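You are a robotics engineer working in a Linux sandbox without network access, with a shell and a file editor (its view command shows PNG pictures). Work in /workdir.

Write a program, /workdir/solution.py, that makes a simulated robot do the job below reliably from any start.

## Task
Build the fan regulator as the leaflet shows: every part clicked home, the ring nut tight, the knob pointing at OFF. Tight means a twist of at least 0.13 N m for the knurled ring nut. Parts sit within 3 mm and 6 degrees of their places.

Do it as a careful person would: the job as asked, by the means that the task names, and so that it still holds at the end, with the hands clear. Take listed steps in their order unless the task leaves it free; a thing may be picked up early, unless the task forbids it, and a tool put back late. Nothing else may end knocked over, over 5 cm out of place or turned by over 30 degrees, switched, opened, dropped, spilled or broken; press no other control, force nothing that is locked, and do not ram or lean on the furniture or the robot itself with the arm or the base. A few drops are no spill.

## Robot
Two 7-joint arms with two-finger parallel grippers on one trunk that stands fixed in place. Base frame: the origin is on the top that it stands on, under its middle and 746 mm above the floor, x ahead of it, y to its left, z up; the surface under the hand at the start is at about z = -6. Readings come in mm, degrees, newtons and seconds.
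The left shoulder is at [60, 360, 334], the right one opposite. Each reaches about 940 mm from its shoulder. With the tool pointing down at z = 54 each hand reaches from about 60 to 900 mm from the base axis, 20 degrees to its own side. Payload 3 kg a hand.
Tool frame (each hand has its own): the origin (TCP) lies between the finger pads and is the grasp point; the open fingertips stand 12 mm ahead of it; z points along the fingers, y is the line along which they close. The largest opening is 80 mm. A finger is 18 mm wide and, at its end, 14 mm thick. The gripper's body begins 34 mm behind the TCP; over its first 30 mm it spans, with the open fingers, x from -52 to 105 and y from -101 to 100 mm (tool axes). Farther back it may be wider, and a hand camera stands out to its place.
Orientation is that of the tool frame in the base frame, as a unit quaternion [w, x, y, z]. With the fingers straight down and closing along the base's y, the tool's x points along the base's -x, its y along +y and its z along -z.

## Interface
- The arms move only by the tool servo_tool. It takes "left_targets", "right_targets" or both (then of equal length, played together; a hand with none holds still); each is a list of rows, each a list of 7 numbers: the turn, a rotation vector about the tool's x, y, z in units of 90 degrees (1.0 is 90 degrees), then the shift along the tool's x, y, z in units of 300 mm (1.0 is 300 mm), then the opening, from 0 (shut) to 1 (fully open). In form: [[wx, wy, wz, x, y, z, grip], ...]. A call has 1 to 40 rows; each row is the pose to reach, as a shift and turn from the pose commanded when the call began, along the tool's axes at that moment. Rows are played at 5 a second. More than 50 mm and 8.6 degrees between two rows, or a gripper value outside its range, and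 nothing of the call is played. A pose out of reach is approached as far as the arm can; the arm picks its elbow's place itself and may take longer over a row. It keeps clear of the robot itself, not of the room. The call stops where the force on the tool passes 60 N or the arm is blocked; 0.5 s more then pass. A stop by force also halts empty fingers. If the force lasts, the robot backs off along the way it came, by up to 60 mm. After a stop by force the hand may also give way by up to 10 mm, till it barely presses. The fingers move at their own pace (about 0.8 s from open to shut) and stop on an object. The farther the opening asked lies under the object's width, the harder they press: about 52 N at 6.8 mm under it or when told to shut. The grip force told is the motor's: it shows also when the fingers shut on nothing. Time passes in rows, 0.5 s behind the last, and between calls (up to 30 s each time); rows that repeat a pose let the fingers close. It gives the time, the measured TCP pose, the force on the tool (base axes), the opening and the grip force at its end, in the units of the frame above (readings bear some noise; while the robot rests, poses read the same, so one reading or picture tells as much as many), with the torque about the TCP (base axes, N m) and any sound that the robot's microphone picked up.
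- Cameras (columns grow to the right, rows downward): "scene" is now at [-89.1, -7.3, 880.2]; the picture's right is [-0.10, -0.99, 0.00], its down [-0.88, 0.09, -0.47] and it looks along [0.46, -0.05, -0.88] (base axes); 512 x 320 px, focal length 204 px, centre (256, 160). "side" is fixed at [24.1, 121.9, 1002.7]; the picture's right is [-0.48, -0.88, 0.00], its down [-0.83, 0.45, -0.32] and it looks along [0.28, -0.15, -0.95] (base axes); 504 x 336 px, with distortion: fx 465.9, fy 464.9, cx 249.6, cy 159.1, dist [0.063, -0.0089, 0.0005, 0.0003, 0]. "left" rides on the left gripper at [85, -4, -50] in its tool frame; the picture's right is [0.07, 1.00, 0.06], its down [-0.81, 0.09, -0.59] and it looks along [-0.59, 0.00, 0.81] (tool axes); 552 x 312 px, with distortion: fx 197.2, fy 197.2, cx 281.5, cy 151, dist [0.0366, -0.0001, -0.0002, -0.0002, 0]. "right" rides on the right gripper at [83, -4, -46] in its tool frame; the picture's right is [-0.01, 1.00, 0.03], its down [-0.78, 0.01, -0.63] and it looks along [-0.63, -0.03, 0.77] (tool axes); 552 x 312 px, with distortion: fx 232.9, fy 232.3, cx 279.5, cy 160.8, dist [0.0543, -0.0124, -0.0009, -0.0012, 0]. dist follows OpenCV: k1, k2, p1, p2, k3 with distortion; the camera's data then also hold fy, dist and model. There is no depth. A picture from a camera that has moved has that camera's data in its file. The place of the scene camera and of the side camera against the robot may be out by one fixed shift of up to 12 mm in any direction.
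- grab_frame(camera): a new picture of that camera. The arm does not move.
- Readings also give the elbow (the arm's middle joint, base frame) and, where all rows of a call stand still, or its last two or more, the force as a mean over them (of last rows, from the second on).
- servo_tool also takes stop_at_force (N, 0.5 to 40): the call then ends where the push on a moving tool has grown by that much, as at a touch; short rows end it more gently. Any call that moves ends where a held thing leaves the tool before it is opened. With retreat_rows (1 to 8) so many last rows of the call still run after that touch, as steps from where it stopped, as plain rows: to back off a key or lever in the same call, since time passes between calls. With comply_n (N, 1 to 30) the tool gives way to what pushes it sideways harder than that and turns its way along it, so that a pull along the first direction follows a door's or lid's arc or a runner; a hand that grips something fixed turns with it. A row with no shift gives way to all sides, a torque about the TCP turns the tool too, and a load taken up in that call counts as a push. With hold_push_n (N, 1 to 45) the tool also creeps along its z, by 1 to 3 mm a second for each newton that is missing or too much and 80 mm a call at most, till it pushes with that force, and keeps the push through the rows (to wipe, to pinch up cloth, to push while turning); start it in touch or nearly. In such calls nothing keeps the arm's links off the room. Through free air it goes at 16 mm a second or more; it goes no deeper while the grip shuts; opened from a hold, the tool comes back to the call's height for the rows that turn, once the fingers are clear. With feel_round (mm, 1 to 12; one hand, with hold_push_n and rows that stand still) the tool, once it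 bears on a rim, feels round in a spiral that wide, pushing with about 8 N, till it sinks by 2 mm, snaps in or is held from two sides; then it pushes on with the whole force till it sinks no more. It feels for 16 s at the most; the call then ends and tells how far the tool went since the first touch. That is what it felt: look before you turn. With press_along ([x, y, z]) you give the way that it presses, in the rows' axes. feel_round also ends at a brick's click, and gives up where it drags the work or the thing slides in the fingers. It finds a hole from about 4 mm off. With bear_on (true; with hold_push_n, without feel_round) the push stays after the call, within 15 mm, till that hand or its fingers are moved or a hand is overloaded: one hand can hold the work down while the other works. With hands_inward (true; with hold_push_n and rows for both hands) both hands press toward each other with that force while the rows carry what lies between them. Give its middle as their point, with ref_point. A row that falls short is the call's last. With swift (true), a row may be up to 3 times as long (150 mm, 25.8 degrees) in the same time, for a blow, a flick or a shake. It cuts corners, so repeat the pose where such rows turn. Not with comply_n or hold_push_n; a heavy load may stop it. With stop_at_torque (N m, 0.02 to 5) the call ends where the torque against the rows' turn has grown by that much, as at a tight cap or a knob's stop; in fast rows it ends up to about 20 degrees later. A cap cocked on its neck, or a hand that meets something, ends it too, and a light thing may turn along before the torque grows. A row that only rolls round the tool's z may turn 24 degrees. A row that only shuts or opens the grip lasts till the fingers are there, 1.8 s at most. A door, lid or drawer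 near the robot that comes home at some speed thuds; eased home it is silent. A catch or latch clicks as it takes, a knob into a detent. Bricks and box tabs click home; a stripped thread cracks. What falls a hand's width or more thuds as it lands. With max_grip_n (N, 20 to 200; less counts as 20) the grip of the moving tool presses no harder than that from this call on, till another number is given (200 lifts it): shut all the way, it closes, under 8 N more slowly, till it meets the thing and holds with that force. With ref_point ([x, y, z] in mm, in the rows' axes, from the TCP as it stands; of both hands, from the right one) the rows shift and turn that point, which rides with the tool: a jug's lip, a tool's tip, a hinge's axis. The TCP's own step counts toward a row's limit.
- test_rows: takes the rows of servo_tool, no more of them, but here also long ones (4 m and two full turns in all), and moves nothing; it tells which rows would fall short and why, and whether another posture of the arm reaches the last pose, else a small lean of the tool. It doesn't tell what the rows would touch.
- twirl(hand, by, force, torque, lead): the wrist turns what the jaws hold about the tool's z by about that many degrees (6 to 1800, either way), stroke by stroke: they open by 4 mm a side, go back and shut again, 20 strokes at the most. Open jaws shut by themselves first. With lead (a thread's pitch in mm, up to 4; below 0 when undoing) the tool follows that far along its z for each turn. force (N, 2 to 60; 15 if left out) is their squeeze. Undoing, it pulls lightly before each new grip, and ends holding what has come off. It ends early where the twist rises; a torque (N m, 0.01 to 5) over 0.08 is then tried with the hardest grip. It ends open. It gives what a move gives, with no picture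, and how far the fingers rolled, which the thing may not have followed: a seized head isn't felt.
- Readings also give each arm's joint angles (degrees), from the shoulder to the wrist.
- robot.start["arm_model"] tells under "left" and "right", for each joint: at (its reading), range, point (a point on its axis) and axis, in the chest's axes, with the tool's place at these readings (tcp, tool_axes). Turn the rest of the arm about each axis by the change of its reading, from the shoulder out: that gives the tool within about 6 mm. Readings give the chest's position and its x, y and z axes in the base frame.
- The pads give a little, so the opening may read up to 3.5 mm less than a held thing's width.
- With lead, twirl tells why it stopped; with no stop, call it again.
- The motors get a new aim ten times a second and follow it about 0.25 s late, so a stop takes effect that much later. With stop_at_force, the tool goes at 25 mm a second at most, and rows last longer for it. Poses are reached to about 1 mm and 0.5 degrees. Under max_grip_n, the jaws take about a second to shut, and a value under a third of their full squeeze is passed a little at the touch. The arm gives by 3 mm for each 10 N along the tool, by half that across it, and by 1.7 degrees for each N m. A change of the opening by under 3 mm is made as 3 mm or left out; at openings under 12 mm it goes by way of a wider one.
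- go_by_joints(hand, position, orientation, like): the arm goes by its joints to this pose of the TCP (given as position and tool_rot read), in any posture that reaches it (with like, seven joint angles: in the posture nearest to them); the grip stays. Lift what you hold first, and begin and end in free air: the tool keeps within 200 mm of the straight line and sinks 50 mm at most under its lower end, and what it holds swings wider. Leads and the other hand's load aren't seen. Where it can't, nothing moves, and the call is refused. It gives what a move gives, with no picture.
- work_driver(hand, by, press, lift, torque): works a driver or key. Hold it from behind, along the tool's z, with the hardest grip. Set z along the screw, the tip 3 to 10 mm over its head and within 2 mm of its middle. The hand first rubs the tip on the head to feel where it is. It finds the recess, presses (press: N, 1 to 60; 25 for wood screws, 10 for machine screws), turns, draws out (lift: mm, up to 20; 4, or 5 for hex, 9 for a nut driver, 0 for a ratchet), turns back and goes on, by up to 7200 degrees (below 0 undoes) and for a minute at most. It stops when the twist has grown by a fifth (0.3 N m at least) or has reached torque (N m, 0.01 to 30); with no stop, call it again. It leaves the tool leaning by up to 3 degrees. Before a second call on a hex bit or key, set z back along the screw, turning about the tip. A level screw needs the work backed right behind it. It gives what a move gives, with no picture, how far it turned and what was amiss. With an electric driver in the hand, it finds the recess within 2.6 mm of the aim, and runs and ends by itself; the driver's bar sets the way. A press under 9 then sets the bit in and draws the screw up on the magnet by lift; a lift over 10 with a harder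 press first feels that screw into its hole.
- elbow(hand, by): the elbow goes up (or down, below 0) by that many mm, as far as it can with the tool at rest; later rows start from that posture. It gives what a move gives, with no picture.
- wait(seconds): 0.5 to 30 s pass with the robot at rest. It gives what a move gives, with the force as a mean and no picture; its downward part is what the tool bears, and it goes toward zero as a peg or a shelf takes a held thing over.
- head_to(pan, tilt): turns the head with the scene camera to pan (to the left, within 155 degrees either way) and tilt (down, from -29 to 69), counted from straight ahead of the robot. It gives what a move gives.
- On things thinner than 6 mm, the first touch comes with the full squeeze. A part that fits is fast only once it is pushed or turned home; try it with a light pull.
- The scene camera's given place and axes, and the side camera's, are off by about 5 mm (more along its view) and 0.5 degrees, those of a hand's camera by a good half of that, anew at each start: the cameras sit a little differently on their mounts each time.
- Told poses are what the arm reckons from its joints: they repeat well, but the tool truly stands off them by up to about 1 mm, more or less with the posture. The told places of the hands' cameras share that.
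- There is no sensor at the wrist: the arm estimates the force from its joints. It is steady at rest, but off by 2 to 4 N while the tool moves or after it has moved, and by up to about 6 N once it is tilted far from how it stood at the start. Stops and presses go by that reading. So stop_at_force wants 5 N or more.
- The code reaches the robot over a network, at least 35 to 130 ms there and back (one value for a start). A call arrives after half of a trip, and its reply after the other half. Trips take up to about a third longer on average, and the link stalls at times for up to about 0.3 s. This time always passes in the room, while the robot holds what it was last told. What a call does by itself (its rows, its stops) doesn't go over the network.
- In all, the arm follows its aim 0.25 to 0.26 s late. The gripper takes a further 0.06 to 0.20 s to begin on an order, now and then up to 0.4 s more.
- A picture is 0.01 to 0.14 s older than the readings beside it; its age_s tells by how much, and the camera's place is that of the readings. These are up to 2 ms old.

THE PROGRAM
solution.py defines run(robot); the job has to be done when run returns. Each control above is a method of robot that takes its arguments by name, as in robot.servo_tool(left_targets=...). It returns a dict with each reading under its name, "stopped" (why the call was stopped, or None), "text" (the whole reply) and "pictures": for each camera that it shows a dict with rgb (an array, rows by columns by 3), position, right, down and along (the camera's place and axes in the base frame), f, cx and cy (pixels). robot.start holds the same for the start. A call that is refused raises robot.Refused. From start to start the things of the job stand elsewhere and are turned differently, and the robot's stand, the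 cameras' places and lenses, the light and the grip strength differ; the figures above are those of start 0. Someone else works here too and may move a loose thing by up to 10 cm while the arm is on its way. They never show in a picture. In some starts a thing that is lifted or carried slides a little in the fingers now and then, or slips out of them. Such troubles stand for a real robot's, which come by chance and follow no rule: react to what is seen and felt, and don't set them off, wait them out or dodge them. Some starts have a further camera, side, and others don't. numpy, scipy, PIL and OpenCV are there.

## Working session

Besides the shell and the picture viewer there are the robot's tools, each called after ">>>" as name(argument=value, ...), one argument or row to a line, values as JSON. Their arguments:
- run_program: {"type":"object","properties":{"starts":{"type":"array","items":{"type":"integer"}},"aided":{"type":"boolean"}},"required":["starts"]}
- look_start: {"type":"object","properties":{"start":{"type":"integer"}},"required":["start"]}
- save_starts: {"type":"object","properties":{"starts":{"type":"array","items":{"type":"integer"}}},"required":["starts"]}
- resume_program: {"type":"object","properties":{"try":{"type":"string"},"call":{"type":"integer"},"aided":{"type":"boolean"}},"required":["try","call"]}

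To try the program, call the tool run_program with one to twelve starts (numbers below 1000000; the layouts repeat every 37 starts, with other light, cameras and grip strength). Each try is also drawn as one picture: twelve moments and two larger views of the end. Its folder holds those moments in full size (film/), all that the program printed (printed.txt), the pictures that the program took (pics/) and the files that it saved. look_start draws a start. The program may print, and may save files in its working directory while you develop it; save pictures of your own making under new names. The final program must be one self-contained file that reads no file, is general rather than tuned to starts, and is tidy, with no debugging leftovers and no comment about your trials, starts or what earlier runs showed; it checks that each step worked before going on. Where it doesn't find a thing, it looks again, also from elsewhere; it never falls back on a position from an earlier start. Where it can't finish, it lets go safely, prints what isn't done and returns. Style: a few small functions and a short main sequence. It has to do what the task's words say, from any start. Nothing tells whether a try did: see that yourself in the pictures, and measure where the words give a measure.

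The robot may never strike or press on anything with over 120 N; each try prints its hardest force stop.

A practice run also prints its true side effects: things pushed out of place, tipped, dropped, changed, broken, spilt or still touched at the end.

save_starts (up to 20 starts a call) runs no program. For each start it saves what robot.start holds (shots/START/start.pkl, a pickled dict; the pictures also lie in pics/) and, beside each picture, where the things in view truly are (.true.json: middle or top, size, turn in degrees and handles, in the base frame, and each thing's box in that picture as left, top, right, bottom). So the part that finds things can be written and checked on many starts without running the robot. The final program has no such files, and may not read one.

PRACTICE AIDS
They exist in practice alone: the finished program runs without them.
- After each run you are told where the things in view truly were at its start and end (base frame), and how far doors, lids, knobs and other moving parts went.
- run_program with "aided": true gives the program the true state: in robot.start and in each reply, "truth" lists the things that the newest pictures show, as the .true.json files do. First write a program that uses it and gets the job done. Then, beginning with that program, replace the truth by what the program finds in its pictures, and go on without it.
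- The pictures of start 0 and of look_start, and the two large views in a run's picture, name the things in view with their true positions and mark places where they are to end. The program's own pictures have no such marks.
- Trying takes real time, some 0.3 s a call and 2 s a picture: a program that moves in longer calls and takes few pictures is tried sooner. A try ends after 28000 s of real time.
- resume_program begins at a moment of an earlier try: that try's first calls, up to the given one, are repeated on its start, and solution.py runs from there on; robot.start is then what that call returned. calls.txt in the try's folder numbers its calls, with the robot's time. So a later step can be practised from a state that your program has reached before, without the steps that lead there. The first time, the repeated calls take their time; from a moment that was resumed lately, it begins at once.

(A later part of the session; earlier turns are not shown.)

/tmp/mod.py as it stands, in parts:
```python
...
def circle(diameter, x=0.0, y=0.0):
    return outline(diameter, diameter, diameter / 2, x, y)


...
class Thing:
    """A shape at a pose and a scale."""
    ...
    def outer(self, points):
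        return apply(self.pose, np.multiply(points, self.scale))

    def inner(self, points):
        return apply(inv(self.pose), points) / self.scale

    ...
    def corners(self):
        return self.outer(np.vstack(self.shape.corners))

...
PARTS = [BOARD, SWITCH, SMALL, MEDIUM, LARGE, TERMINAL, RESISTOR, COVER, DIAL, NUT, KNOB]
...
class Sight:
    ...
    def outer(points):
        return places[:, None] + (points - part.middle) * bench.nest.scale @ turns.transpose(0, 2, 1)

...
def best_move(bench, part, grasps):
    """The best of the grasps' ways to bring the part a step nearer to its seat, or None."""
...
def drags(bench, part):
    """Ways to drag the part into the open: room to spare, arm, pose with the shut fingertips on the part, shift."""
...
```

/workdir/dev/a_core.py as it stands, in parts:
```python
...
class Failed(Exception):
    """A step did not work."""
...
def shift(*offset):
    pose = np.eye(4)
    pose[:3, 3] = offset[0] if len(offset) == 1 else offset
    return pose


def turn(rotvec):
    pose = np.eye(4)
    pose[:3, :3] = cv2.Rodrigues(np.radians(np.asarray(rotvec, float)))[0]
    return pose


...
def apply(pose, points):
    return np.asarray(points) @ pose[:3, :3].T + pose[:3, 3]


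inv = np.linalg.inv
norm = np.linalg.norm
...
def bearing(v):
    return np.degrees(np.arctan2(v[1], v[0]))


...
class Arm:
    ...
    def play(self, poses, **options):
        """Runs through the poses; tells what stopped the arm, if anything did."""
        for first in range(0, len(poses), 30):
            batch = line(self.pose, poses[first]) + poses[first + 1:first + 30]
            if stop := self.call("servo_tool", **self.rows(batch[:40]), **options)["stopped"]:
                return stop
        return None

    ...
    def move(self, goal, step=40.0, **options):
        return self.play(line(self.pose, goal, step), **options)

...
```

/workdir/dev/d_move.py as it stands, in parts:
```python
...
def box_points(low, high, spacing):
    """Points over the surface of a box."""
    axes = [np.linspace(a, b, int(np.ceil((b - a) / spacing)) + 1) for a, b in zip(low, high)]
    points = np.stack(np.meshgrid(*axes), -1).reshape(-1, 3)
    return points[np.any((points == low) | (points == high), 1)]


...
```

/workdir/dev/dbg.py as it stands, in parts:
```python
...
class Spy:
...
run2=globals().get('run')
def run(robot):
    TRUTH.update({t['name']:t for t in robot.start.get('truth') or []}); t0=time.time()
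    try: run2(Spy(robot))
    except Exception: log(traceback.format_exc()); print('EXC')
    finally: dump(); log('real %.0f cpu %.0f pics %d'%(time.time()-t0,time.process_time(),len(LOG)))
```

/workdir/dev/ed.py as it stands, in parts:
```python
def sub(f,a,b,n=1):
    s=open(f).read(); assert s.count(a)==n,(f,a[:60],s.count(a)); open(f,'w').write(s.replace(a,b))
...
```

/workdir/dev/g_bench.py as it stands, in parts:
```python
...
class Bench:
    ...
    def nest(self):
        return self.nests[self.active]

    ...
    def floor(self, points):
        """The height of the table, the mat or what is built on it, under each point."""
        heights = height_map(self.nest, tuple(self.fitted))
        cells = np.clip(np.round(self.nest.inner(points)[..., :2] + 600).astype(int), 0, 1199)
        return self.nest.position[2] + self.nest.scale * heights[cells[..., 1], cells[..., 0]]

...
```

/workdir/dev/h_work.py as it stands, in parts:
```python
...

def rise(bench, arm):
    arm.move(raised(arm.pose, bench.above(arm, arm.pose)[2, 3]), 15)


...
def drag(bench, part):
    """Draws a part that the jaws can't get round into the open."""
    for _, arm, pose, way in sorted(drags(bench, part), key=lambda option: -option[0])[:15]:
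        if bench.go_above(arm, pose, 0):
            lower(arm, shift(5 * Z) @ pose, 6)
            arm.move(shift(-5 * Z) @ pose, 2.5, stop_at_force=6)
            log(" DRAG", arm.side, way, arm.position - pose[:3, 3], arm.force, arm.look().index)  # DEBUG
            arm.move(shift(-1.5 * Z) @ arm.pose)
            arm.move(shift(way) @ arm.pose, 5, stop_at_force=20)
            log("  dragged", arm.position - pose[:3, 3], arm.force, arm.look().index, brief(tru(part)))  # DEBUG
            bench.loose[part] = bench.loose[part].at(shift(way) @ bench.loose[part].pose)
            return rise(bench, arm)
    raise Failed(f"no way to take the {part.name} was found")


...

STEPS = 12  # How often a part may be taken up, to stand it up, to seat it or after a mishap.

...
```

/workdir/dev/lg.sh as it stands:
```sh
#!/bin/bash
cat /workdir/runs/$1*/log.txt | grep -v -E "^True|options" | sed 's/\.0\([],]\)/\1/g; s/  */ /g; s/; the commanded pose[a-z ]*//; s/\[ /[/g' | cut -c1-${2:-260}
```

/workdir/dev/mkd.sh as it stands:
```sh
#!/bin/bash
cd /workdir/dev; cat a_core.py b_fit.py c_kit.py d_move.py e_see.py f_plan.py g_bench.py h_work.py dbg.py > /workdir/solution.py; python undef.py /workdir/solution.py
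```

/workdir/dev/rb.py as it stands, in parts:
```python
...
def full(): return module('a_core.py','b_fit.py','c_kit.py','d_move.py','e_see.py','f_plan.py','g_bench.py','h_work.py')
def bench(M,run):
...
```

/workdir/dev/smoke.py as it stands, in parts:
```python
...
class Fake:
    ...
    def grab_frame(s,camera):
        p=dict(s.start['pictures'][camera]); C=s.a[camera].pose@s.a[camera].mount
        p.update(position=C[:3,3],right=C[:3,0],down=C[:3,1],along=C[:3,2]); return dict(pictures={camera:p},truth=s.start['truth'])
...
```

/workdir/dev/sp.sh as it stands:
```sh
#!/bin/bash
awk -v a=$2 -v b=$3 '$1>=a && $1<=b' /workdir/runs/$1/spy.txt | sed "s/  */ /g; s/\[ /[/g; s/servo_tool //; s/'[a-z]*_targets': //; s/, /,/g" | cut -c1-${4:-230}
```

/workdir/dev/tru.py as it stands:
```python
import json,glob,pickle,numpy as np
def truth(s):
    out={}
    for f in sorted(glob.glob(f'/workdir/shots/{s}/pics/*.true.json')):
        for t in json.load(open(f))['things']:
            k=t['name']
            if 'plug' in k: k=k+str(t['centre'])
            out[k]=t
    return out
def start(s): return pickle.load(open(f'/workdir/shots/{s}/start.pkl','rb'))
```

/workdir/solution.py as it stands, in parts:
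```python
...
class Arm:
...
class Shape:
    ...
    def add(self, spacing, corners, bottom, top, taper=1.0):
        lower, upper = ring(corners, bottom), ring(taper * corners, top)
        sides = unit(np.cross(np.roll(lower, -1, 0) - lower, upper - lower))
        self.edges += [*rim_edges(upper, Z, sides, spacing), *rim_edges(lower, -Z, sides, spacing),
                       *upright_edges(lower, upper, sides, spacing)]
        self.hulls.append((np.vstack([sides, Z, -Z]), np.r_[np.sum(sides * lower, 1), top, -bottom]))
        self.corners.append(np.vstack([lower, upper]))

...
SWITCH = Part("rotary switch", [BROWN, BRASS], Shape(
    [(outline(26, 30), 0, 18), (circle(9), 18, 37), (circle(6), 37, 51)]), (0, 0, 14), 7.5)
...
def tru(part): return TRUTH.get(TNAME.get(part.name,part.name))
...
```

```bash
cd /workdir/dev && cat e_see.py && sed -n 1,110p b_fit.py; nproc
```

```text
# ---------------------------------------------------------------- finding things by colour

def tones(view):
    """Per pixel: red against green, yellow against blue, and lightness, all as logarithms."""
    logs = np.log(cv2.GaussianBlur(view.rgb, (0, 0), 0.8) + 10)
    return logs @ np.array([[1, -1, 0], [0.5, 0.5, -1], [1 / 3] * 3], np.float32).T


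def has_colour(tone, colour):
    hue, spread, palest, deepest, darkest, lightest = colour
    depth = np.hypot(tone[..., 0], tone[..., 1])
    return ((abs(wrap(bearing(tone.T).T - hue)) <= spread) & (depth >= palest) & (depth < deepest)
            & (tone[..., 2] > darkest) & (tone[..., 2] < lightest))


def strangeness(tone, usual):
    """How many standard deviations each pixel is from most of the usual ones."""
    middle, spread = np.median(usual, 0), np.diag([0.03, 0.05, 0.3]) ** 2
    for _ in range(3):
        off = usual - middle
        off = off[np.sum(off @ inv(spread) * off, 1) < 9]
        spread = off.T @ off / (len(off) + 1) + np.diag([0.012, 0.018, 0.15]) ** 2
    return norm((tone - middle) @ np.linalg.cholesky(inv(spread)).astype(np.float32), axis=-1)


class Sight:
    """A view, with how much each pixel stands out from the mat or the table behind it."""

    def __init__(self, view, nest, clutter):
        self.view, self.tone, self.maps = view, tones(view), {}
        size, eye = view.rgb.shape[1::-1], view.camera[:3, 3]
        pixels = np.stack(np.meshgrid(*[np.arange(1, n, 3) for n in size]), -1)
        top, ground = (view.on_plane(pixels, nest.outer(depth * Z)[2]) for depth in (-0.2, -12))

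        def region(flags):
            return cv2.resize(flags.reshape(pixels.shape[:2]).astype(np.uint8), size)

        mat, slab = nest.like(MAT).distance(top) < 0, nest.like(MAT).hides(eye, ground, 0)
        busy = np.any([thing.hides(eye, ground, 3) for thing in clutter], 0)
        hand = np.any([finger.hides(eye, ground) for finger in fingers(view.tool, view.width)], 0)
        self.seen, self.standout = 1 - region(hand), 1 - 0.3 * region(busy).astype(np.float32)
        level = np.median(self.tone[::4, ::4, 2])
        for surface in (mat, slab & ~mat, ~slab):
            area = region(surface & ~busy & ~hand)
            usual = self.tone[area > 0]
            if len(usual) > 300:
                near = cv2.dilate(area, np.ones((7, 7))) > 0
                odd = strangeness(self.tone[near], usual[::len(usual) // 3000 + 1])
                self.standout[near] = np.clip((odd - 2.5) / 2, 0, self.standout[near])
        self.standout = cv2.dilate(cv2.erode(self.standout, np.ones((5, 5))), np.ones((3, 3)))
        self.tone[..., 2] -= level

    def evidence(self, colour, points):
        """From 1 where the picture shows a thing of this colour at a point to -1 where not; 0 where it can't tell."""
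        if colour not in self.maps:
            votes = (2 * has_colour(self.tone, colour) * self.standout - 1) * self.seen
            if colour is BRASS:
                votes[(votes < 0) & has_colour(self.tone, GLARE) & (self.standout > 0.9)] = 0
            self.maps[colour] = np.pad(votes[1:-1, 1:-1], 1).astype(np.float32)
        return sample(self.maps[colour], self.view.project(points))


CELL = 3.0
GROUND = np.stack(np.meshgrid(np.arange(30, 620, CELL), np.arange(-600, 680, CELL), [0]), -1)[:, :, 0]


def coolness(views, points):
    """How much bluer than wood the points look in the views; zero where they aren't seen."""
    total, count = 0, 0.1
    for view in views:
        seen = in_sight(view, points.reshape(-1, 3)).reshape(points.shape[:-1])
        total, count = total + seen * sample(0.3 - tones(view)[..., :2].sum(-1), view.project(points)), count + seen
    return total / count


def find_mat(views):
    """The mat, as the bluest rectangle of its size in the views, and how well its edges fit."""
    ground, options = cv2.blur(coolness(views, GROUND), (11, 11)), []
    for yaw in range(-120, -59, 2):
        corners = apply(turn(yaw * Z), 0.96 * MAT.corners[0][:4])[:, :2] / CELL + 125
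        rectangle = cv2.fillConvexPoly(np.zeros((251, 251)), np.round(corners).astype(np.int32), 1)
        score = cv2.filter2D(ground, -1, rectangle, borderType=cv2.BORDER_CONSTANT)
        options.append((score.max(), shift(GROUND.reshape(-1, 3)[score.argmax()]) @ turn(yaw * Z)))
    return fit(Thing(MAT, best(options), 0.96), views, [20, 20, 20, 0, 0, 3, 0.05], (16, 8, 4, 4, 3))


def find_leaflet(views, nest):
    """The leaflet, as the sheet that leans behind the mat, and how well its edges fit."""
    guesses = [Thing(LEAFLET, nest.frame(x, 162, -7) @ turn(LEAFLET_LEAN * X)) for x in range(-160, 161, 4)]
    feet = np.array([guess.outer(np.mgrid[-210:211:4, 8:40:4, :1].T.reshape(-1, 3)) for guess in guesses])
    return fit(guesses[coolness(views, feet).sum(1).argmax()], views, [10, 10, 0, 0, 0, 4], (12, 6, 3, 2))


def likely_places(part, sights, bench):
    """Scores and places of the patches that have the part's colour and size."""
    places = GROUND + (cv2.dilate(bench.floor(GROUND), np.ones((3, 3)))[..., None] + 0.8 * part.size.min()) * Z
    votes = np.array([sight.evidence(part.colours[0], places) for sight in sights])
    shown = np.maximum(votes, 0).sum(0) / (np.sum(votes != 0, 0) + 0.3)
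    radius = np.sqrt(np.prod(np.sort(part.size)[1:]) / np.pi) / CELL
    score = cv2.GaussianBlur(shown, (0, 0), 0.6 * radius) - cv2.GaussianBlur(shown, (0, 0), 1.5 * radius)
    peaks = (score == cv2.dilate(score, np.ones((9, 9)))) & (score > 0.12)
    return zip(score[peaks], places[peaks])


CUBE = np.vstack([np.roll([[side, a, b] for a in np.linspace(-5, 5, 6) / 6 for b in np.linspace(-5, 5, 6) / 6], k, 1)
                  for side in (1, -1) for k in range(3)])


def patches(part):
    """For each coloured solid of the part: its colour, points over its surface, and their areas as vectors."""
    for colour, corners, (normals, offsets) in zip(part.colours, part.shape.corners, part.shape.hulls):
        middle, half = corners.mean(0), np.ptp(corners, axis=0) / 2
        planes = normals / (offsets - normals @ middle)[:, None]
        depths = CUBE * half @ planes.T
        reach = 1 / depths.max(1, keepdims=True)
        yield colour, middle + CUBE * half * reach, planes[depths.argmax(1)] * reach ** 3 * half.prod() / 9


def covered(part, sights, bench, turns, places):
    """Rests the part at these turns and places; tells the areas of its colour that it then covers, less all others."""
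    def outer(points):
        return places[:, None] + (points - part.middle) * bench.nest.scale @ turns.transpose(0, 2, 1)

    edges = part.shape.edges[:, :3]
    rim = outer(np.vstack([*part.shape.corners, edges[::len(edges) // (50 if part.small else 150)]]))
    places[:, 2] += (bench.floor(rim) - rim[..., 2]).max(1)
    total = 0
    for (colour, points, areas), sight in itertools.product(patches(part), sights):
        facing = np.maximum((unit(sight.view.camera[:3, 3] - places)[:, None] @ turns)[:, 0] @ areas.T, 0)
        total += np.sum(facing * sight.evidence(colour, outer(points)), 1)
    return total


def likely_poses(part, sights, bench, place, flat, random):
    """Different poses near the place that match the part's colour best, lying flat or leaning anyhow."""
    tips = [0, 90 * X, 90 * Y][:(2 if part.round else 3) if part.small else 1]
    turns = np.array([(turn(yaw * Z) @ turn(tip + (not flat) * random.normal(0, 25 if part.small else 5, 3)))[:3, :3]
                      for tip in tips for yaw in range(0, 360, 40)])
    seeds, places = np.arange(len(turns)), np.tile(place, (len(turns), 1))
    for stride in 0.75 ** np.arange(10):
        steps = stride * random.normal(size=(len(seeds), 9, 6)) * (np.arange(9) > 0)[:, None]
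        spins = Rotation.from_rotvec(steps[..., 3:].reshape(-1, 3) * [not flat, not flat, 1] * 0.3).as_matrix()
        turns = spins @ np.repeat(turns, 9, 0)
        places = (places[:, None] + steps[..., :3] * (3 + part.size.max() / 8)).reshape(-1, 3)
        scores = covered(part, sights, bench, turns, places)
        winners = 9 * seeds + scores.reshape(-1, 9).argmax(1)
        turns, places, scores = turns[winners], places[winners], scores[winners]
    things = []
    for seed in np.argsort(-scores):
        pose = shift(places[seed])
        pose[:3, :3] = turns[seed]
        thing = Thing(part.shape, pose @ shift(-part.middle * bench.nest.scale), bench.nest.scale)
        if scores[seed] > 0.75 * scores.max() and all(other.distance(thing.corners()).max() > 2 for other in things):
            thing.score = scores[seed]  # DEBUG
            things.append(thing)
    return things[:4]


MARK = np.array(list(itertools.product([1], np.linspace(-1, 1, 9), np.linspace(-1, 1, 15))))


def the_right_way_round(part, thing, views, others):
    """The part turned so that its marks lie where the pictures show them, or else where none can see them."""
    if not len(part.marks):
        return thing
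    poses, score = thing.pose @ np.diag([thing.scale] * 3 + [1]) @ part.turns, 0
    for mark, view in itertools.product(part.marks, views):
        points = (MARK @ mark) @ poses[:, :3, :3].transpose(0, 2, 1) + poses[:, None, :3, 3]
        middles, normals = points.mean(1), unit(poses[:, :3, :3] @ np.cross(*mark[1:]))
        facing = np.sum(unit(view.camera[:3, 3] - middles) * normals, 1) * in_sight(view, middles, others)
        colours = sample(view.rgb, view.project(points)) + 10
        plain = np.median(colours, 1, keepdims=True)
        contrast = np.average(norm(colours - plain, axis=2) / norm(plain, axis=2), 1, np.exp(-4 * MARK[:, 1] ** 2))
        score += np.clip(facing - 0.2, 0, 0.4) * (contrast - 0.1)
    the_right_way_round.debug = score  # DEBUG
    pose = poses[score.argmax()]
    pose[:3, :3] /= thing.scale
    return thing.at(pose)


def levelled(part, thing):
    """The part lying flat on its nearest face, and how far it had to tip for that."""
    axes = thing.pose[:3, 2 if part.round else 0:3].T
    tip, middle = swing(best((axis[2], axis) for axis in [*axes, *-axes]), Z), thing.outer(part.middle)
    return thing.at(shift(middle) @ turn(tip) @ shift(-middle) @ thing.pose), norm(tip)


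def refined(part, thing, views, others):
    """The part fitted to its edges from a near guess, and how well it fits; lying flat counts for a little."""
    for reaches in ((4, 3, 2), (2, 2)):
        thing = the_right_way_round(part, thing, views, others)
        thing, quality = fit(thing, views, [3, 3, 1, 8, 8, 10], reaches, others)
    flat, tip = levelled(part, thing)
    flat, flat_quality = fit(flat, views, [2, 2, 1, 0, 0, 5], (3, 2, 1.5), others) if tip < 12 else (None, -1)
    return (flat, flat_quality) if flat_quality > quality - (0.15 if tip < 6.5 else 0.06) else (thing, quality - 0.06)


def measure(part, sights, bench, place, rounds=4):
    """The part as it lies near the place, and how well it fits there."""
    sights = [sight for sight in sights if in_sight(sight.view, np.array([place]))[0]]
    views, random, options = [sight.view for sight in sights], np.random.default_rng(0), [(None, 0)]
    seat = bench.seated(part)
    for count in range(rounds * bool(sights)):
        guesses = likely_poses(part, sights, bench, place, count == 0, random)
        if count == 0 and norm((place - seat.position)[:2]) < 20:
            guesses += [seat.at(seat.frame(height * Z)) for height in (1, 5, 9)]
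        options += [refined(part, guess, views, bench.screens(part)) for guess in guesses]
        if max(quality for _, quality in options) > 0.75 - 0.1 * count:
            break
    measure.debug = options  # DEBUG
    return max(options, key=lambda option: option[1])


def agreement(part, thing, sights, others=()):
    """From 1 where the pictures show the part's colour all over it to -1 where they show none of it."""
    _, points, _ = next(patches(part))
    points = thing.outer(0.8 * points + 0.2 * part.middle)
    votes = [sight.evidence(part.colours[0], points) * in_sight(sight.view, points, others) for sight in sights]
    return np.sum(votes) / max(np.count_nonzero(votes), len(points) / 2)


def plausibility(part, place, bench):
    """One for a place on or beside the mat; less far from it, over another thing, or where a close look failed."""
    beyond = bench.nest.like(MAT).distance(place) - 75
    others = bench.lying(part) + ([] if part in bench.handled else bench.built())
    over = any(thing.hides(place + 99 * Z, np.array([place - 99 * Z]))[0] for thing in others)
    doubts = sum(doubted is part and norm(place - there) < 20 for doubted, there in bench.doubts)
    return np.exp(-max(beyond, 0) / 50) * 0.3 ** over * 0.5 ** doubts


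def search(part, sights, bench):
    """The likeliest of the things that look like the part in the pictures, or None."""
    places = [(score * plausibility(part, place, bench), place) for score, place in likely_places(part, sights, bench)]
    options = [(0.02, None)]
    for _, place in sorted(places, key=lambda pair: -pair[0])[:4]:
        thing, quality = measure(part, sights, bench, place, rounds=2)
        if thing:
            on_edge = part is NUT and abs(thing.pose[2, 2]) < 0.7
            options.append((quality * (agreement(part, thing, sights, bench.screens(part)) + 0.2)
                            * plausibility(part, thing.outer(part.middle), bench) * 0.4 ** on_edge, thing))
    search.debug = options  # DEBUG
    return best(options)

# ---------------------------------------------------------------- shapes

def outline(width, depth, radius=0.0, x=0.0, y=0.0):
    """The corners of a rectangle with rounded corners, anticlockwise."""
    steps = np.linspace(0, 90, 7 if radius > 5 else 4) if radius else np.zeros(1)
    steps = steps[:-1] if 2 * radius == width else steps
    corners = []
    for quarter, signs in enumerate([(1, 1), (-1, 1), (-1, -1), (1, -1)]):
        arc = np.radians(90 * quarter + steps)
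        middle = np.multiply(signs, [width / 2 - radius, depth / 2 - radius]) + [x, y]
        corners.append(middle + radius * np.c_[np.cos(arc), np.sin(arc)])
    return np.vstack(corners)


def circle(diameter, x=0.0, y=0.0):
    return outline(diameter, diameter, diameter / 2, x, y)


def ring(corners, height):
    return np.c_[corners, np.full(len(corners), height)]


def rim_edges(corners, face, sides, spacing):
    """Edge samples round a rim: point, direction, both faces' normals, whether it is sharp."""
    steps = np.roll(corners, -1, 0) - corners
    run = np.r_[0, np.cumsum(norm(steps, axis=1))]
    count = max(int(run[-1] / spacing), 8)
    for along in (np.arange(count) + 0.5) * run[-1] / count:
        i = np.searchsorted(run, along) - 1
        if len(corners) > 4 or min(along - run[i], run[i + 1] - along) > 0.8:
            yield np.r_[corners[i] + unit(steps[i]) * (along - run[i]), unit(steps[i]), face, sides[i], 1]


def upright_edges(lower, upper, sides, spacing):
    count = int(norm(upper[0] - lower[0]) / spacing)
    for (i, rise), k in itertools.product(enumerate(upper - lower), range(count)):
        yield np.r_[lower[i] + rise * (k + 0.5) / count, unit(rise), sides[i - 1], sides[i], len(lower) == 4]


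class Shape:
    """Upright convex solids (outline, bottom, top, optional taper) and lines (outline, height) on top faces."""

    def __init__(self, solids, lines=(), spacing=1.5):
        self.edges, self.hulls, self.corners = [], [], []
        for solid in solids:
            self.add(spacing, *solid)
        for corners, height in lines:
            self.edges += rim_edges(ring(corners, height), Z, [Z] * len(corners), spacing)
        self.edges = np.array(self.edges)
        self.low, self.high = np.vstack(self.corners).min(0), np.vstack(self.corners).max(0)

    def add(self, spacing, corners, bottom, top, taper=1.0):
        lower, upper = ring(corners, bottom), ring(taper * corners, top)
        sides = unit(np.cross(np.roll(lower, -1, 0) - lower, upper - lower))
        self.edges += [*rim_edges(upper, Z, sides, spacing), *rim_edges(lower, -Z, sides, spacing),
                       *upright_edges(lower, upper, sides, spacing)]
        self.hulls.append((np.vstack([sides, Z, -Z]), np.r_[np.sum(sides * lower, 1), top, -bottom]))
        self.corners.append(np.vstack([lower, upper]))

    def distance(self, points):
        """Roughly how far each point is outside the shape."""
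        return np.min([(points @ normals.T - offsets).max(-1) for normals, offsets in self.hulls], 0)

    def hides(self, eye, points, margin):
        """Which points the shape, grown by the margin, hides from the eye."""
        hidden = np.zeros(len(points), bool)
        for normals, offsets in self.hulls:
            rate = (points - eye) @ normals.T + 1e-9
            reach = (offsets + margin - normals @ eye) / rate
            hidden |= np.where(rate < 0, reach, 0).max(1) < np.where(rate > 0, reach, 1).min(1)
        return hidden

    def seen_edges(self, eye):
        """The edge samples that show from the eye, and which of them lie on the silhouette."""
        points, sight = self.edges[:, :3], unit(eye - self.edges[:, :3])
        first, second = (np.sum(sight * self.edges[:, k:k + 3], 1) for k in (6, 9))
        outer = (first > 0) != (second > 0)
        seen = outer | (np.minimum(first, second) > 0.2) & (self.edges[:, 12] > 0)
        seen[seen] = ~self.hides(eye, points[seen], -0.1)
        return self.edges[seen], outer[seen]


class Thing:
    """A shape at a pose and a scale."""

    def __init__(self, shape, pose, scale=1.0):
        self.shape, self.pose, self.scale = shape, pose, scale

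    def at(self, pose):
        return Thing(self.shape, pose, self.scale)

    def like(self, shape):
        return Thing(shape, self.pose, self.scale)

    @property
    def position(self):
        return self.pose[:3, 3]

    def outer(self, points):
        return apply(self.pose, np.multiply(points, self.scale))

    def inner(self, points):
        return apply(inv(self.pose), points) / self.scale

    def frame(self, *offset):
        """The pose at a point of the shape."""
        return placed(self.pose, self.outer(np.hstack(offset)))

    def corners(self):
2
```

```bash
cd /workdir/dev && mkdir -p old/v56 && cp [a-h]_*.py old/v56/ && cat ed.py && cat > q1.py <<'EOF'
"""Dropped parts that lean on the nest or the rests: does the planner find a move?"""
from rb import *
M=full(); M.log=lambda *a:None
V,survey,B=bench(M,sys.argv[1]); B.walls=[M.Thing(M.WALLS,B.nest.pose)]
def settle(part,xy,yaw,tip=np.zeros(3)):
    sz=part.size
    pts=np.vstack([part.shape.edges[:,:3], M.box_points(part.shape.corners[0].min(0)*[.97,.97,1]*(0.7 if part.round else 1),part.shape.corners[0].max(0)*[.97,.97,1]*([0.7,0.7,1] if part.round else 1),4)])
    bestv=(1e9,None); a=np.zeros(2)
    def h(a):
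        R=M.turn(np.r_[a,0])@M.turn(yaw*M.Z)@M.turn(tip)
        P=M.apply(R,(pts-part.middle)*B.nest.scale)+[*xy,0]
        return (B.floor(P)-P[:,2]).max(),R
    cur=h(a)[0]
    for step in (3,1,0.3):
        for _ in range(40):
            c=[(h(a+step*d)[0],tuple(a+step*d)) for d in M.circle(2)[::1]]
            v,b=min(c)
            if v<cur-1e-3: cur,a=v,np.array(b)
            else: break
    z,R=h(a)
    return M.Thing(part.shape,M.shift(*xy,z)@R@M.shift(-part.middle*B.nest.scale),B.nest.scale),np.linalg.norm(a)
rng=np.random.default_rng(int(sys.argv[4]) if len(sys.argv)>4 else 0)
for name in sys.argv[2].split(','):
    part=getattr(M,name); B.fitted=M.PARTS[:M.PARTS.index(part)]; n=0
    while n<int(sys.argv[3]):
        loc=[rng.uniform(-250,0) if part is M.BOARD else rng.uniform(0,285) if not part.small else rng.uniform(-90,90),rng.uniform(-45,55),0]
        th,tilt=settle(part,B.nest.outer(loc)[:2],rng.uniform(0,360))
        if tilt<1 and B.nest.inner(th.position)[2]<1 and rng.random()<0.85: continue
        n+=1; B.loose={part:th}; t=time.time()
        m=M.best_move(B,part,M.easy_grasps); kind='easy'
        if not m: m=M.best_move(B,part,M.awkward_grasps); kind='awk'
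        if not m: kind='DRAG' if any(True for _ in M.drags(B,part)) else 'NONE'
        print(name,np.round(loc[:2]),'z %.0f tilt %.0f yaw %.0f'%(B.nest.inner(th.outer(part.middle))[2],tilt,M.bearing((M.inv(B.nest.pose)@th.pose)[:3,0])),kind,m and 'final'*int(m.grasp.final),'%.0fs'%(time.time()-t),flush=True)
EOF
export OMP_NUM_THREADS=1; (timeout 500 python q1.py 056_start1017 BOARD 24 > /tmp/q1a.txt 2>&1 &) ; timeout 500 python q1.py 056_start1017 DIAL,COVER 16 > /tmp/q1b.txt 2>&1; sleep 5; cat /tmp/q1a.txt /tmp/q1b.txt
```

```text
def sub(f,a,b,n=1):
    s=open(f).read(); assert s.count(a)==n,(f,a[:60],s.count(a)); open(f,'w').write(s.replace(a,b))
def between(f,a,b,new):
    s=open(f).read(); assert s.count(a)==1,(f,a,s.count(a)); i=s.index(a); j=s.index(b,i+1) if b else len(s); open(f,'w').write(s[:i]+new+s[j:])
BOARD [-91. -18.] z 9 tilt 14 yaw 117 DRAG None 1s
BOARD [-246.   36.] z 15 tilt 0 yaw 71 easy final 0s
BOARD [-98.  28.] z 10 tilt 8 yaw -62 easy final 0s
BOARD [-16.  37.] z 13 tilt 10 yaw 103 easy  0s
BOARD [-36. -42.] z 11 tilt 17 yaw 5 awk  0s
BOARD [-206.   41.] z 15 tilt 0 yaw -63 easy final 0s
BOARD [-175.   -3.] z 12 tilt 9 yaw 112 easy  0s
BOARD [-219.   22.] z 15 tilt 0 yaw -25 easy final 0s
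BOARD [-96.  -7.] z 7 tilt 9 yaw 101 easy  0s
BOARD [-5. 24.] z 22 tilt 0 yaw -24 easy final 0s
BOARD [-78.  -6.] z 12 tilt 9 yaw 151 easy  0s
BOARD [-70.   8.] z 17 tilt 14 yaw -146 easy  0s
BOARD [-107.  -13.] z 9 tilt 14 yaw -44 DRAG None 1s
BOARD [-166.   -6.] z 9 tilt 14 yaw 63 DRAG None 1s
BOARD [-193.   17.] z 15 tilt 0 yaw 132 easy final 0s
BOARD [-42.  34.] z 16 tilt 33 yaw -172 awk  1s
BOARD [-31. -39.] z 13 tilt 10 yaw -137 easy  0s
BOARD [-212.    0.] z 11 tilt 8 yaw 29 easy final 0s
BOARD [-192.  -40.] z 9 tilt 6 yaw -112 easy final 0s
BOARD [-82. -25.] z 13 tilt 12 yaw 82 easy  0s
BOARD [-159.  -34.] z 9 tilt 6 yaw -31 easy final 0s
BOARD [-18.  -1.] z 15 tilt 0 yaw 86 easy final 0s
BOARD [-125.   -2.] z 12 tilt 3 yaw -35 easy final 0s
BOARD [-1. 50.] z 11 tilt 8 yaw -92 easy  0s
DIAL [  8. -33.] z 40 tilt 0 yaw -16 easy final 0s
DIAL [184.  17.] z 2 tilt 0 yaw -120 easy final 0s
DIAL [280.  24.] z 10 tilt 18 yaw -24 easy  0s
DIAL [150. -14.] z 2 tilt 0 yaw -83 easy final 0s
DIAL [169. -11.] z 2 tilt 0 yaw -117 easy final 0s
DIAL [65. 17.] z 40 tilt 7 yaw 132 easy final 0s
DIAL [237.  34.] z 2 tilt 0 yaw -172 easy final 0s
DIAL [ 17. -11.] z 40 tilt 0 yaw 156 easy final 0s
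DIAL [85. 22.] z 21 tilt 44 yaw 172 easy  0s
DIAL [121.  17.] z 2 tilt 0 yaw 100 easy final 0s
DIAL [266. -34.] z 2 tilt 0 yaw 5 easy final 0s
DIAL [276. -44.] z 2 tilt 0 yaw 53 easy final 0s
DIAL [273. -30.] z 2 tilt 0 yaw 92 easy final 0s
DIAL [ 8. 27.] z 40 tilt 0 yaw 108 easy final 0s
DIAL [275.  11.] z 9 tilt 12 yaw -165 easy  0s
DIAL [69. 44.] z 23 tilt 49 yaw -179 easy  0s
COVER [ 35. -16.] z 45 tilt 7 yaw -47 easy final 0s
COVER [118.  37.] z 19 tilt 6 yaw -32 easy final 0s
COVER [273.  -8.] z 22 tilt 8 yaw -59 easy  0s
COVER [186. -18.] z 15 tilt 0 yaw -5 easy final 0s
COVER [36. 41.] z 37 tilt 18 yaw 125 awk  0s
COVER [109.  -2.] z 18 tilt 6 yaw -82 easy final 0s
COVER [278.  33.] z 26 tilt 9 yaw -147 easy  0s
COVER [77. 41.] z 33 tilt 17 yaw 60 easy  0s
COVER [52. 43.] z 36 tilt 19 yaw 33 easy  0s
COVER [204. -28.] z 15 tilt 0 yaw -115 easy final 0s
COVER [ 2. 32.] z 41 tilt 24 yaw 95 easy  0s
COVER [56. 13.] z 43 tilt 21 yaw -41 easy  0s
COVER [51. -6.] z 44 tilt 4 yaw 125 easy final 0s
COVER [207. -36.] z 15 tilt 0 yaw -116 easy final 0s
COVER [135.  46.] z 18 tilt 3 yaw 18 easy final 0s
COVER [248.  18.] z 21 tilt 13 yaw -79 easy  0s
```

```bash
cd /workdir/runs && for d in 045_start34 045_start35 051_start1008 055_start1022 055_start1027 056_start1026; do echo "== $d"; grep -B1 -A1 "left the tool" $d/spy.txt | sed "s/  */ /g; s/\[ /[/g; s/servo_tool //; s/'[a-z]*_targets': //; s/, /,/g" | cut -c1-190; grep -E "FAILED" $d/log.txt; done
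```

```text
== 045_start34
112 t194 r {3} [418.9,305.7,76.2] [0.8,2.1,-0.2] [-0.28,-0.12,-0.13] 43.2 59.8 [62,56,0,70,0,54,-24] 
114 t196 r {8} [371.4,103.4,77.2] [0.4,0.5,0.5] [-0.14,-0.19,0.13] 33.3 0.1 [57,26,-1,125,0,29,-31] stopped in row 8 (right hand): the held thing left the tool; the commanded pose is now the
115 t197 r {1} [371.4,103.3,77.2] [1.2,0.3,0.8] [-0.12,-0.04,0.13] 0.0 41.4 [57,26,-1,125,0,29,-31] 
--
255 t427 r {1} [271.2,160.4,25.9] [-0.3,2.0,1.7] [-0.43,-0.13,-0.09] 27.8 59.5 [52,34,16,128,20,11,-73] 
256 t428 r {4} [271.2,160.3,79.1] [-0.3,0.1,-0.9] [-0.11,-0.13,0.12] 0.0 41.8 [52,26,16,130,19,17,-71] stopped in row 4 (right hand): the held thing left the tool; the commanded pose is now 
258 t432 r {17} [394.0,-27.1,79.1] [-1.5,-1.0,-1.0] [0.26,-0.18,0.27] 0.0 41.9 [57,40,-9,102,-4,88,-11] 
 FAILED the arm was stopped on its way t196 call 114
 FAILED the circuit board is not where it seemed to be t233 call 137
 FAILED the circuit board is not where it seemed to be t265 call 157
 FAILED the rotary switch is not where it seemed to be t458 call 273
== 045_start35
153 t269 r {5} [225.8,43.3,74.8] [-2.2,2.3,-3.2] [-0.29,-0.09,0.12] 29.4 54.9 [76,15,-10,144,34,31,40] 
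155 t271 r {8} [303.2,215.1,74.1] [-0.2,0.8,-2.3] [-0.17,-0.05,0.08] 0.0 39.3 [73,40,-9,98,18,56,24] stopped in row 8 (right hand): the held thing left the tool; the commanded pose is now th
156 t272 r {1} [303.2,215.1,74.2] [-0.2,0.9,-2.4] [-0.18,-0.04,0.08] 0.0 39.5 [73,40,-9,98,18,56,24] 
 FAILED the arm was stopped on its way t271 call 155
 FAILED the rotary switch is not where it seemed to be t375 call 220
 FAILED the part can't be carried there t1592 call 944
== 051_start1008
229 t406 r {1} [371.3,205.4,19.3] [0.4,1.1,-0.7] [-0.33,0.1,-0.02] 13.3 53.1 [64,44,-2,103,3,33,7] 
230 t407 r {4} [370.8,205.2,73.5] [0.6,1.9,-0.6] [-0.35,0.15,0.01] 0.0 40.3 [64,38,-2,105,2,38,8] stopped in row 4 (right hand): the held thing left the tool; the commanded pose is now the m
232 t410 r {11} [276.2,-59.7,74.3] [-0.5,0.5,-0.9] [-0.22,-0.19,0.06] 0.0 40.0 [60,7,-6,161,3,13,22] 
--
309 t529 l {4} [372.9,202.0,76.2] [0.8,0.7,1.0] [-0.33,0.01,0.21] 16.0 52.4 [11,11,18,148,-17,46,-186] 
311 t531 l {23} [374.3,184.3,116.5] [0.1,0.7,0.9] [-0.39,-0.06,0.19] 0.0 37.3 [13,6,20,146,-15,54,-177] stopped in row 4 (left hand): the held thing left the tool; the commanded pose is now 
312 t532 l {1} [374.4,184.1,116.6] [0.4,0.5,1.0] [-0.26,-0.15,0.09] 0.0 36.4 [13,6,20,146,-15,54,-177] 
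 FAILED the small capacitor is not where it seemed to be t430 call 247
 FAILED the arm was stopped on its way t530 call 311
 FAILED the ceramic resistor is not where it seemed to be t1313 call 768
== 055_start1022
158 t248 r {4} [261.1,246.1,77.5] [-0.6,-0.6,-1.2] [0.04,-0.11,-0.23] 28.8 65.7 [51,51,24,81,-10,74,-153] 
160 t254 r {30} [250.5,174.9,113.3] [1.8,2.4,-1.1] [0.08,0.13,0.0] 0.0 49.6 [56,37,4,100,31,76,-14] stopped in row 26 (right hand): the held thing left the tool; the commanded pose is now th
161 t254 r {1,'max_grip_n': 200} [250.6,174.9,113.4] [1.8,2.2,-1.3] [0.09,0.12,-0.02] 0.0 49.8 [56,37,4,100,31,76,-14] 
--
527 t864 r {4} [247.7,333.1,73.7] [0.0,0.5,-1.0] [0.2,0.0,-0.19] 17.2 66.0 [65,50,13,84,-13,48,-56] {'stops so far': 1}
529 t867 r {25} [258.1,262.7,74.6] [1.3,-0.3,-1.0] [0.25,0.25,-0.07] 0.0 50.0 [73,38,-1,103,1,38,3] stopped in row 13 (right hand): the held thing left the tool; the commanded pose is now th
530 t868 r {1,'max_grip_n': 200} [257.9,262.7,74.6] [1.0,-0.2,-0.9] [0.28,0.28,-0.09] 0.0 50.0 [73,38,-1,103,1,38,3] {'stops so far': 1}
 FAILED the arm was stopped on its way t253 call 160
 FAILED the arm was stopped on its way t751 call 462
 FAILED the arm was stopped on its way t867 call 529
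== 055_start1027
342 t545 r {4} [322.0,-93.1,80.5] [-0.3,0.2,-1.1] [-0.26,-0.06,-0.3] 20.3 41.2 [39,7,4,156,66,26,-140] 
344 t550 r {23} [249.0,291.5,78.8] [-2.2,-0.3,-0.3] [-0.02,-0.04,-0.24] 0.0 31.7 [61,58,2,70,42,82,45] stopped in row 23 (right hand): the held thing left the tool; the commanded pose is now
345 t551 r {1,'max_grip_n': 200} [249.0,291.5,78.7] [-2.2,0.0,-0.2] [-0.03,-0.1,-0.23] 0.0 31.9 [61,58,2,70,42,82,45] 
--
427 t688 r {1,'max_grip_n': 200} [232.8,288.3,22.2] [0.4,0.5,0.3] [-0.03,-0.04,-0.13] 20.3 40.8 [49,52,29,95,-35,42,-83] 
428 t689 r {4} [232.6,287.9,75.5] [0.8,0.9,0.5] [-0.24,0.01,-0.09] 0.0 29.9 [47,46,32,97,-32,45,-84] stopped in row 4 (right hand): the held thing left the tool; the commanded pose is now th
429 t690 elbow r {'by': 150} [232.2,287.9,75.1] [0.8,0.2,1.2] [-0.13,-0.03,0.15] 0.0 29.3 [62,42,15,98,-14,41,-94] 
 FAILED the arm was stopped on its way t550 call 344
 FAILED the medium capacitor is not where it seemed to be t721 call 450
== 056_start1026
153 t258 l {1,'max_grip_n': 200} [265.7,508.1,11.9] [-1.8,0.3,3.3] [0.12,0.0,0.24] 28.1 63.7 [-24,27,-25,151,52,62,-4] 
154 t260 l {5} [265.7,508.2,76.5] [-3.1,0.6,1.8] [0.07,-0.17,0.33] 0.0 48.7 [-22,12,-31,156,42,64,6] stopped in row 5 (left hand): the held thing left the tool; the commanded pose is now the
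156 t267 l {30} [409.2,195.7,111.9] [-1.0,-1.9,1.1] [0.09,-0.23,0.33] 0.0 48.9 [10,14,11,136,10,62,-110] 
--
393 t672 r {4} [251.6,267.7,76.4] [-5.8,1.8,0.1] [0.06,-0.36,-0.12] 15.8 64.0 [64,37,4,110,92,36,44] 
395 t676 r {30} [288.2,113.1,120.9] [-4.4,1.4,-0.1] [-0.06,-0.24,-0.02] 0.0 47.7 [61,16,0,135,78,32,-37] stopped in row 16 (right hand): the held thing left the tool; the commanded pose is n
396 t676 r {1,'max_grip_n': 200} [288.2,113.1,120.9] [-4.4,1.4,0.0] [-0.07,-0.26,-0.01] 0.0 48.2 [61,16,0,135,78,32,-37] 
 FAILED the rotary switch is not where it seemed to be t296 call 176
 FAILED the part slipped out t675 call 395
```

```bash
cd /workdir/dev && cat > e59.py <<'EOF'
from ed import *
sub('h_work.py','''def rise(bench, arm):
    arm.move(raised''','''def rise(bench, arm):
    """Lifts the hand clear of everything near it; tells what stopped it, if anything did."""
    return arm.move(raised''')
sub('h_work.py','''    rise(bench, arm)
    for pose in itertools.islice(poses, 12):''','''    if rise(bench, arm):
        raise Failed("the part did not come up with the hand")
    for pose in itertools.islice(poses, 12):''')
sub('h_work.py','arm.move(shift(-5 * Z) @ pose, 2.5, stop_at_force=6)','arm.move(shift(-15 * Z) @ pose, 2.5, stop_at_force=6)')
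sub('h_work.py','''            return rise(bench, arm)
''','''            rise(bench, arm)
            return
''')
sub('h_work.py','STEPS = 12','STEPS = 20')
EOF
python e59.py && ./mkd.sh
```

```text
unused __getattr__
unused os
```

>>> resume_program(
  try="056_start1017",
  call=110,
)

```text
start 1017: the program ran to its end; ended at 199 s after 0 calls; force stops 0; side effects: none; picture: runs/057_start1017/film.png
truly, at the start (base frame, mm): dial plate middle [372.0, -157.0, 22.0], turned 165.0 degrees; circuit board middle [458.0, 314.0, 23.0], turned 89.0 degrees; rotary switch middle [397.0, 345.0, 21.0], turned -51.0 degrees; large capacitor middle [513.0, 368.0, 14.0], turned 147.0 degrees; medium capacitor middle [338.0, 163.0, 13.0], turned 75.0 degrees; small capacitor middle [461.0, 80.0, 12.0], turned -108.0 degrees; ceramic resistor middle [228.0, -71.0, 13.0], turned -3.0 degrees; terminal block middle [306.0, 184.0, 13.0], turned -137.0 degrees; regulator cover middle [368.0, -19.0, 25.0], turned 79.0 degrees; knurled ring nut middle [162.0, -205.0, 1.0], turned 96.0 degrees; regulator knob middle [222.0, -26.0, 17.0], turned 42.0 degrees; fan regulator leaflet middle [618.0, 58.0, 130.0], turned -100.0 degrees; regulator base middle [380.0, 122.0, 18.0], turned -102.0 degrees; regulator kit board middle [371.0, 124.0, 8.0], turned -102.0 degrees; yellow link lead middle [413.0, 610.0, -1.0]
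truly, at the end (base frame, mm): dial plate middle [372.0, -157.0, 22.0], turned 165.0 degrees; circuit board middle [428.0, 194.0, 17.0], turned -54.0 degrees; rotary switch middle [397.0, 345.0, 21.0], turned -51.0 degrees; large capacitor middle [513.0, 368.0, 14.0], turned 147.0 degrees; medium capacitor middle [279.0, 90.0, 13.0], turned 72.0 degrees; small capacitor middle [461.0, 80.0, 12.0], turned -108.0 degrees; ceramic resistor middle [228.0, -71.0, 13.0], turned -3.0 degrees; terminal block middle [306.0, 184.0, 13.0], turned -137.0 degrees; regulator cover middle [368.0, -19.0, 25.0], turned 79.0 degrees; knurled ring nut middle [162.0, -205.0, 1.0], turned 96.0 degrees; regulator knob middle [222.0, -26.0, 17.0], turned 42.0 degrees; regulator base middle [380.0, 122.0, 18.0], turned -102.0 degrees; regulator kit board middle [371.0, 124.0, 8.0], turned -102.0 degrees; fan regulator leaflet middle [618.0, 58.0, 130.0], turned -100.0 degrees; yellow link lead middle [413.0, 610.0, -1.0]
EXC
```

```bash
cd /workdir/dev && tail -5 ../runs/057_start1017/log.txt; cat only2.py
```

```text
    self.mount = self.told_mount = inv(self.pose) @ camera_pose(robot.start["pictures"][side])
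                                                                ~~~~~~~~~~~~~~~~~~~~~~~^^^^^^
KeyError: 'right'

real 0 cpu 0 pics 0
_mount=mount
def mount(bench,part,move):
    if part is SWITCH: log("FINAL GRASP"); raise SystemError
    _mount(bench,part,move)
```

```bash
cd /workdir/dev && python - <<'EOF'
from ed import *
sub('dbg.py',"    try: run2(Spy(robot))\n","""    spy=Spy(robot)
    if 'right' not in robot.start['pictures']: spy.start={**robot.start,'pictures':{s:robot.grab_frame(camera=s)['pictures'][s] for s in ('left','right')}}
    try: run2(spy)
""")
EOF
./mkd.sh && cat >> ../solution.py <<'EOF'
_advance=advance
def advance(bench,part):
    if part is SWITCH: raise Failed("test ends")
    _advance(bench,part)
EOF
```

```text
unused __getattr__
unused os
```

>>> resume_program(
  try="056_start1017",
  call=110,
)

```text
start 1017: the program ran to its end; ended at 204 s after 23 calls; force stops 0; side effects: none; picture: runs/058_start1017/film.png
truly, at the start (base frame, mm): dial plate middle [372.0, -157.0, 22.0], turned 165.0 degrees; circuit board middle [458.0, 314.0, 23.0], turned 89.0 degrees; rotary switch middle [397.0, 345.0, 21.0], turned -51.0 degrees; large capacitor middle [513.0, 368.0, 14.0], turned 147.0 degrees; medium capacitor middle [338.0, 163.0, 13.0], turned 75.0 degrees; small capacitor middle [461.0, 80.0, 12.0], turned -108.0 degrees; ceramic resistor middle [228.0, -71.0, 13.0], turned -3.0 degrees; terminal block middle [306.0, 184.0, 13.0], turned -137.0 degrees; regulator cover middle [368.0, -19.0, 25.0], turned 79.0 degrees; knurled ring nut middle [162.0, -205.0, 1.0], turned 96.0 degrees; regulator knob middle [222.0, -26.0, 17.0], turned 42.0 degrees; fan regulator leaflet middle [618.0, 58.0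, 130.0], turned -100.0 degrees; regulator base middle [380.0, 122.0, 18.0], turned -102.0 degrees; regulator kit board middle [371.0, 124.0, 8.0], turned -102.0 degrees; yellow link lead middle [413.0, 610.0, -1.0]
truly, at the end (base frame, mm): dial plate middle [372.0, -157.0, 22.0], turned 165.0 degrees; circuit board middle [428.0, 194.0, 17.0], turned -54.0 degrees; rotary switch middle [397.0, 345.0, 21.0], turned -51.0 degrees; large capacitor middle [513.0, 368.0, 14.0], turned 147.0 degrees; medium capacitor middle [279.0, 90.0, 13.0], turned 72.0 degrees; small capacitor middle [461.0, 80.0, 12.0], turned -108.0 degrees; ceramic resistor middle [228.0, -71.0, 13.0], turned -3.0 degrees; terminal block middle [306.0, 184.0, 13.0], turned -137.0 degrees; regulator cover middle [368.0, -19.0, 25.0], turned 79.0 degrees; knurled ring nut middle [162.0, -205.0, 1.0], turned 96.0 degrees; regulator knob middle [222.0, -26.0, 17.0], turned 42.0 degrees; regulator base middle [380.0, 122.0, 18.0], turned -102.0 degrees; regulator kit board middle [371.0, 124.0, 8.0], turned -102.0 degrees; fan regulator leaflet middle [618.0, 58.0, 130.0], turned -100.0 degrees; yellow link lead middle [413.0, 610.0, -1.0]
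Stopped: the robot refused a call (it found no way there; nothing moved). Not fitted: circuit board, rotary switch, small capacitor, medium capacitor, large capacitor, terminal block, ceramic resistor, cover, dial plate, ring nut, knob
```

```bash
cd /workdir/dev && ./lg.sh 058_start1017 200 | head -30; ./sp.sh 058_start1017 0 30; cat only.py | head -30; cat resume.txt | head
```

```text
 short right [344.84 -497.11 1213.05] [10. -12.29 0. 69.27 -0. 123.02 10. ] 18 row 2: the arm is stretched; short by 20.0 mm and 0.0 degrees; no clea
 short right [344.84 -497.11 1213.05] [10. -12.29 0. 69.27 -0. 123.02 10. ] 18 row 2: the arm is stretched; short by 20.0 mm and 0.0 degrees; no clea
 short right [344.84 -497.11 1213.05] [10. -12.29 0. 69.27 -0. 123.02 10. ] 18 row 2: the arm is stretched; short by 20.0 mm and 0.0 degrees; no clea
 short right [344.84 -497.11 1213.05] [10. -12.29 0. 69.27 -0. 123.02 10. ] 29 row 17: the arm is stretched; short by 18.0 mm and 0.0 degrees; no cle
 short right [344.84 -497.11 1213.05] [10. -12.29 0. 69.27 -0. 123.02 10. ] 18 row 2: the arm is stretched; short by 20.0 mm and 0.0 degrees; no clea
 short right [344.84 -497.11 1213.05] [10. -12.29 0. 69.27 -0. 123.02 10. ] 18 row 2: the arm is stretched; short by 20.0 mm and 0.0 degrees; no clea
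 short right [344.84 -497.11 1213.05] [10. -12.29 0. 69.27 -0. 123.02 10. ] 18 row 2: the arm is stretched; short by 20.0 mm and 0.0 degrees; no clea
 short right [344.84 -497.11 1213.05] [10. -12.29 0. 69.27 -0. 123.02 10. ] 29 row 17: the arm is stretched; short by 18.0 mm and 0.0 degrees; no cle
 PARK BY JOINTS right [432.5 -294.5 771.8] [16.9 -2.1 -6.3 48.1 -0.5 133.9 10.1]
 short right [344.84 -497.11 1213.05] [10. -12.29 0. 69.27 -0. 123.02 10. ] 18 row 2: the arm is stretched; short by 20.0 mm and 0.0 degrees; no clea
 short right [344.84 -497.11 1213.05] [10. -12.29 0. 69.27 -0. 123.02 10. ] 18 row 2: the arm is stretched; short by 20.0 mm and 0.0 degrees; no clea
 short right [344.84 -497.11 1213.05] [10. -12.29 0. 69.27 -0. 123.02 10. ] 18 row 2: the arm is stretched; short by 20.0 mm and 0.0 degrees; no clea
 short right [344.84 -497.11 1213.05] [10. -12.29 0. 69.27 -0. 123.02 10. ] 29 row 17: the arm is stretched; short by 18.0 mm and 0.0 degrees; no cle
 short right [344.84 -497.11 1213.05] [10. -12.29 0. 69.27 -0. 123.02 10. ] 18 row 2: the arm is stretched; short by 20.0 mm and 0.0 degrees; no clea
 short right [344.84 -497.11 1213.05] [10. -12.29 0. 69.27 -0. 123.02 10. ] 18 row 2: the arm is stretched; short by 20.0 mm and 0.0 degrees; no clea
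 short right [344.84 -497.11 1213.05] [10. -12.29 0. 69.27 -0. 123.02 10. ] 18 row 2: the arm is stretched; short by 20.0 mm and 0.0 degrees; no clea
 short right [344.84 -497.11 1213.05] [10. -12.29 0. 69.27 -0. 123.02 10. ] 29 row 17: the arm is stretched; short by 18.0 mm and 0.0 degrees; no cle
 PARK BY JOINTS right [432.5 -294.5 771.8] [16.9 -2.1 -6.3 48.1 -0.5 133.9 10.1]
real 9 cpu 1 pics 0
1 t200 r {2} [432.5,-294.5,771.8] [1.1,0.6,3.2] [0.08,0.17,0.05] 80.1 0.1 [17,-2,-6,48,0,134,10] 
10 t202 r {1} [432.5,-294.5,771.8] [1.0,0.6,3.2] [0.07,0.16,0.06] 80.1 0.1 [17,-2,-6,48,0,134,10] 
20 t204 r {1} [432.5,-294.5,771.8] [1.1,0.6,3.2] [0.08,0.16,0.06] 80.1 0.0 [17,-2,-6,48,0,134,10] 
def build(bench):
    for arm in bench.arms:
        lifted = raised(arm.pose, 320)
        arm.play(through(arm.pose, [lifted, shift(min(540 - lifted[0, 3], 0) * X) @ lifted]))
        park(bench, arm)
    take_stock(bench, find_bench(bench))
    TAG[0]=ONLY.name
    for _ in range(5): advance(bench,ONLY)
def mount(*a):
    log("FINAL GRASP"); raise SystemError
015_start0 164
```

```bash
cd /workdir/dev && python - <<'EOF'
import tru
s=tru.start(0); print(s['arm_model']['left']['tcp'],s['arm_model']['left']['tool_axes'],s['left_position'],s['chest position'])
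EOF
cat > res.py <<'EOF'
_init=Arm.__init__
def _init2(self,robot,side,sounds):
    _init(self,robot,side,sounds); m=robot.start['arm_model'][side]
    self.first_pose=shift(np.add(m['tcp'],robot.start['chest position'])); self.first_pose[:3,:3]=Rotation.from_matrix(np.array(m['tool_axes']).T).as_matrix()
Arm.__init__=_init2
_advance=advance
def advance(bench,part):
    if part is SWITCH: raise Failed("test ends")
    _advance(bench,part)
EOF
./mkd.sh && cat res.py >> ../solution.py
```

```text
[581.4, 177.3, -60.9] [[-1.0, -0.0005, 0.0006], [-0.0005, 1.0, -0.0001], [-0.0006, -0.0001, -1.0]] [581.4, 177.6, 272.9] [0.1, -0.1, 333.9]
unused __getattr__
unused os
```

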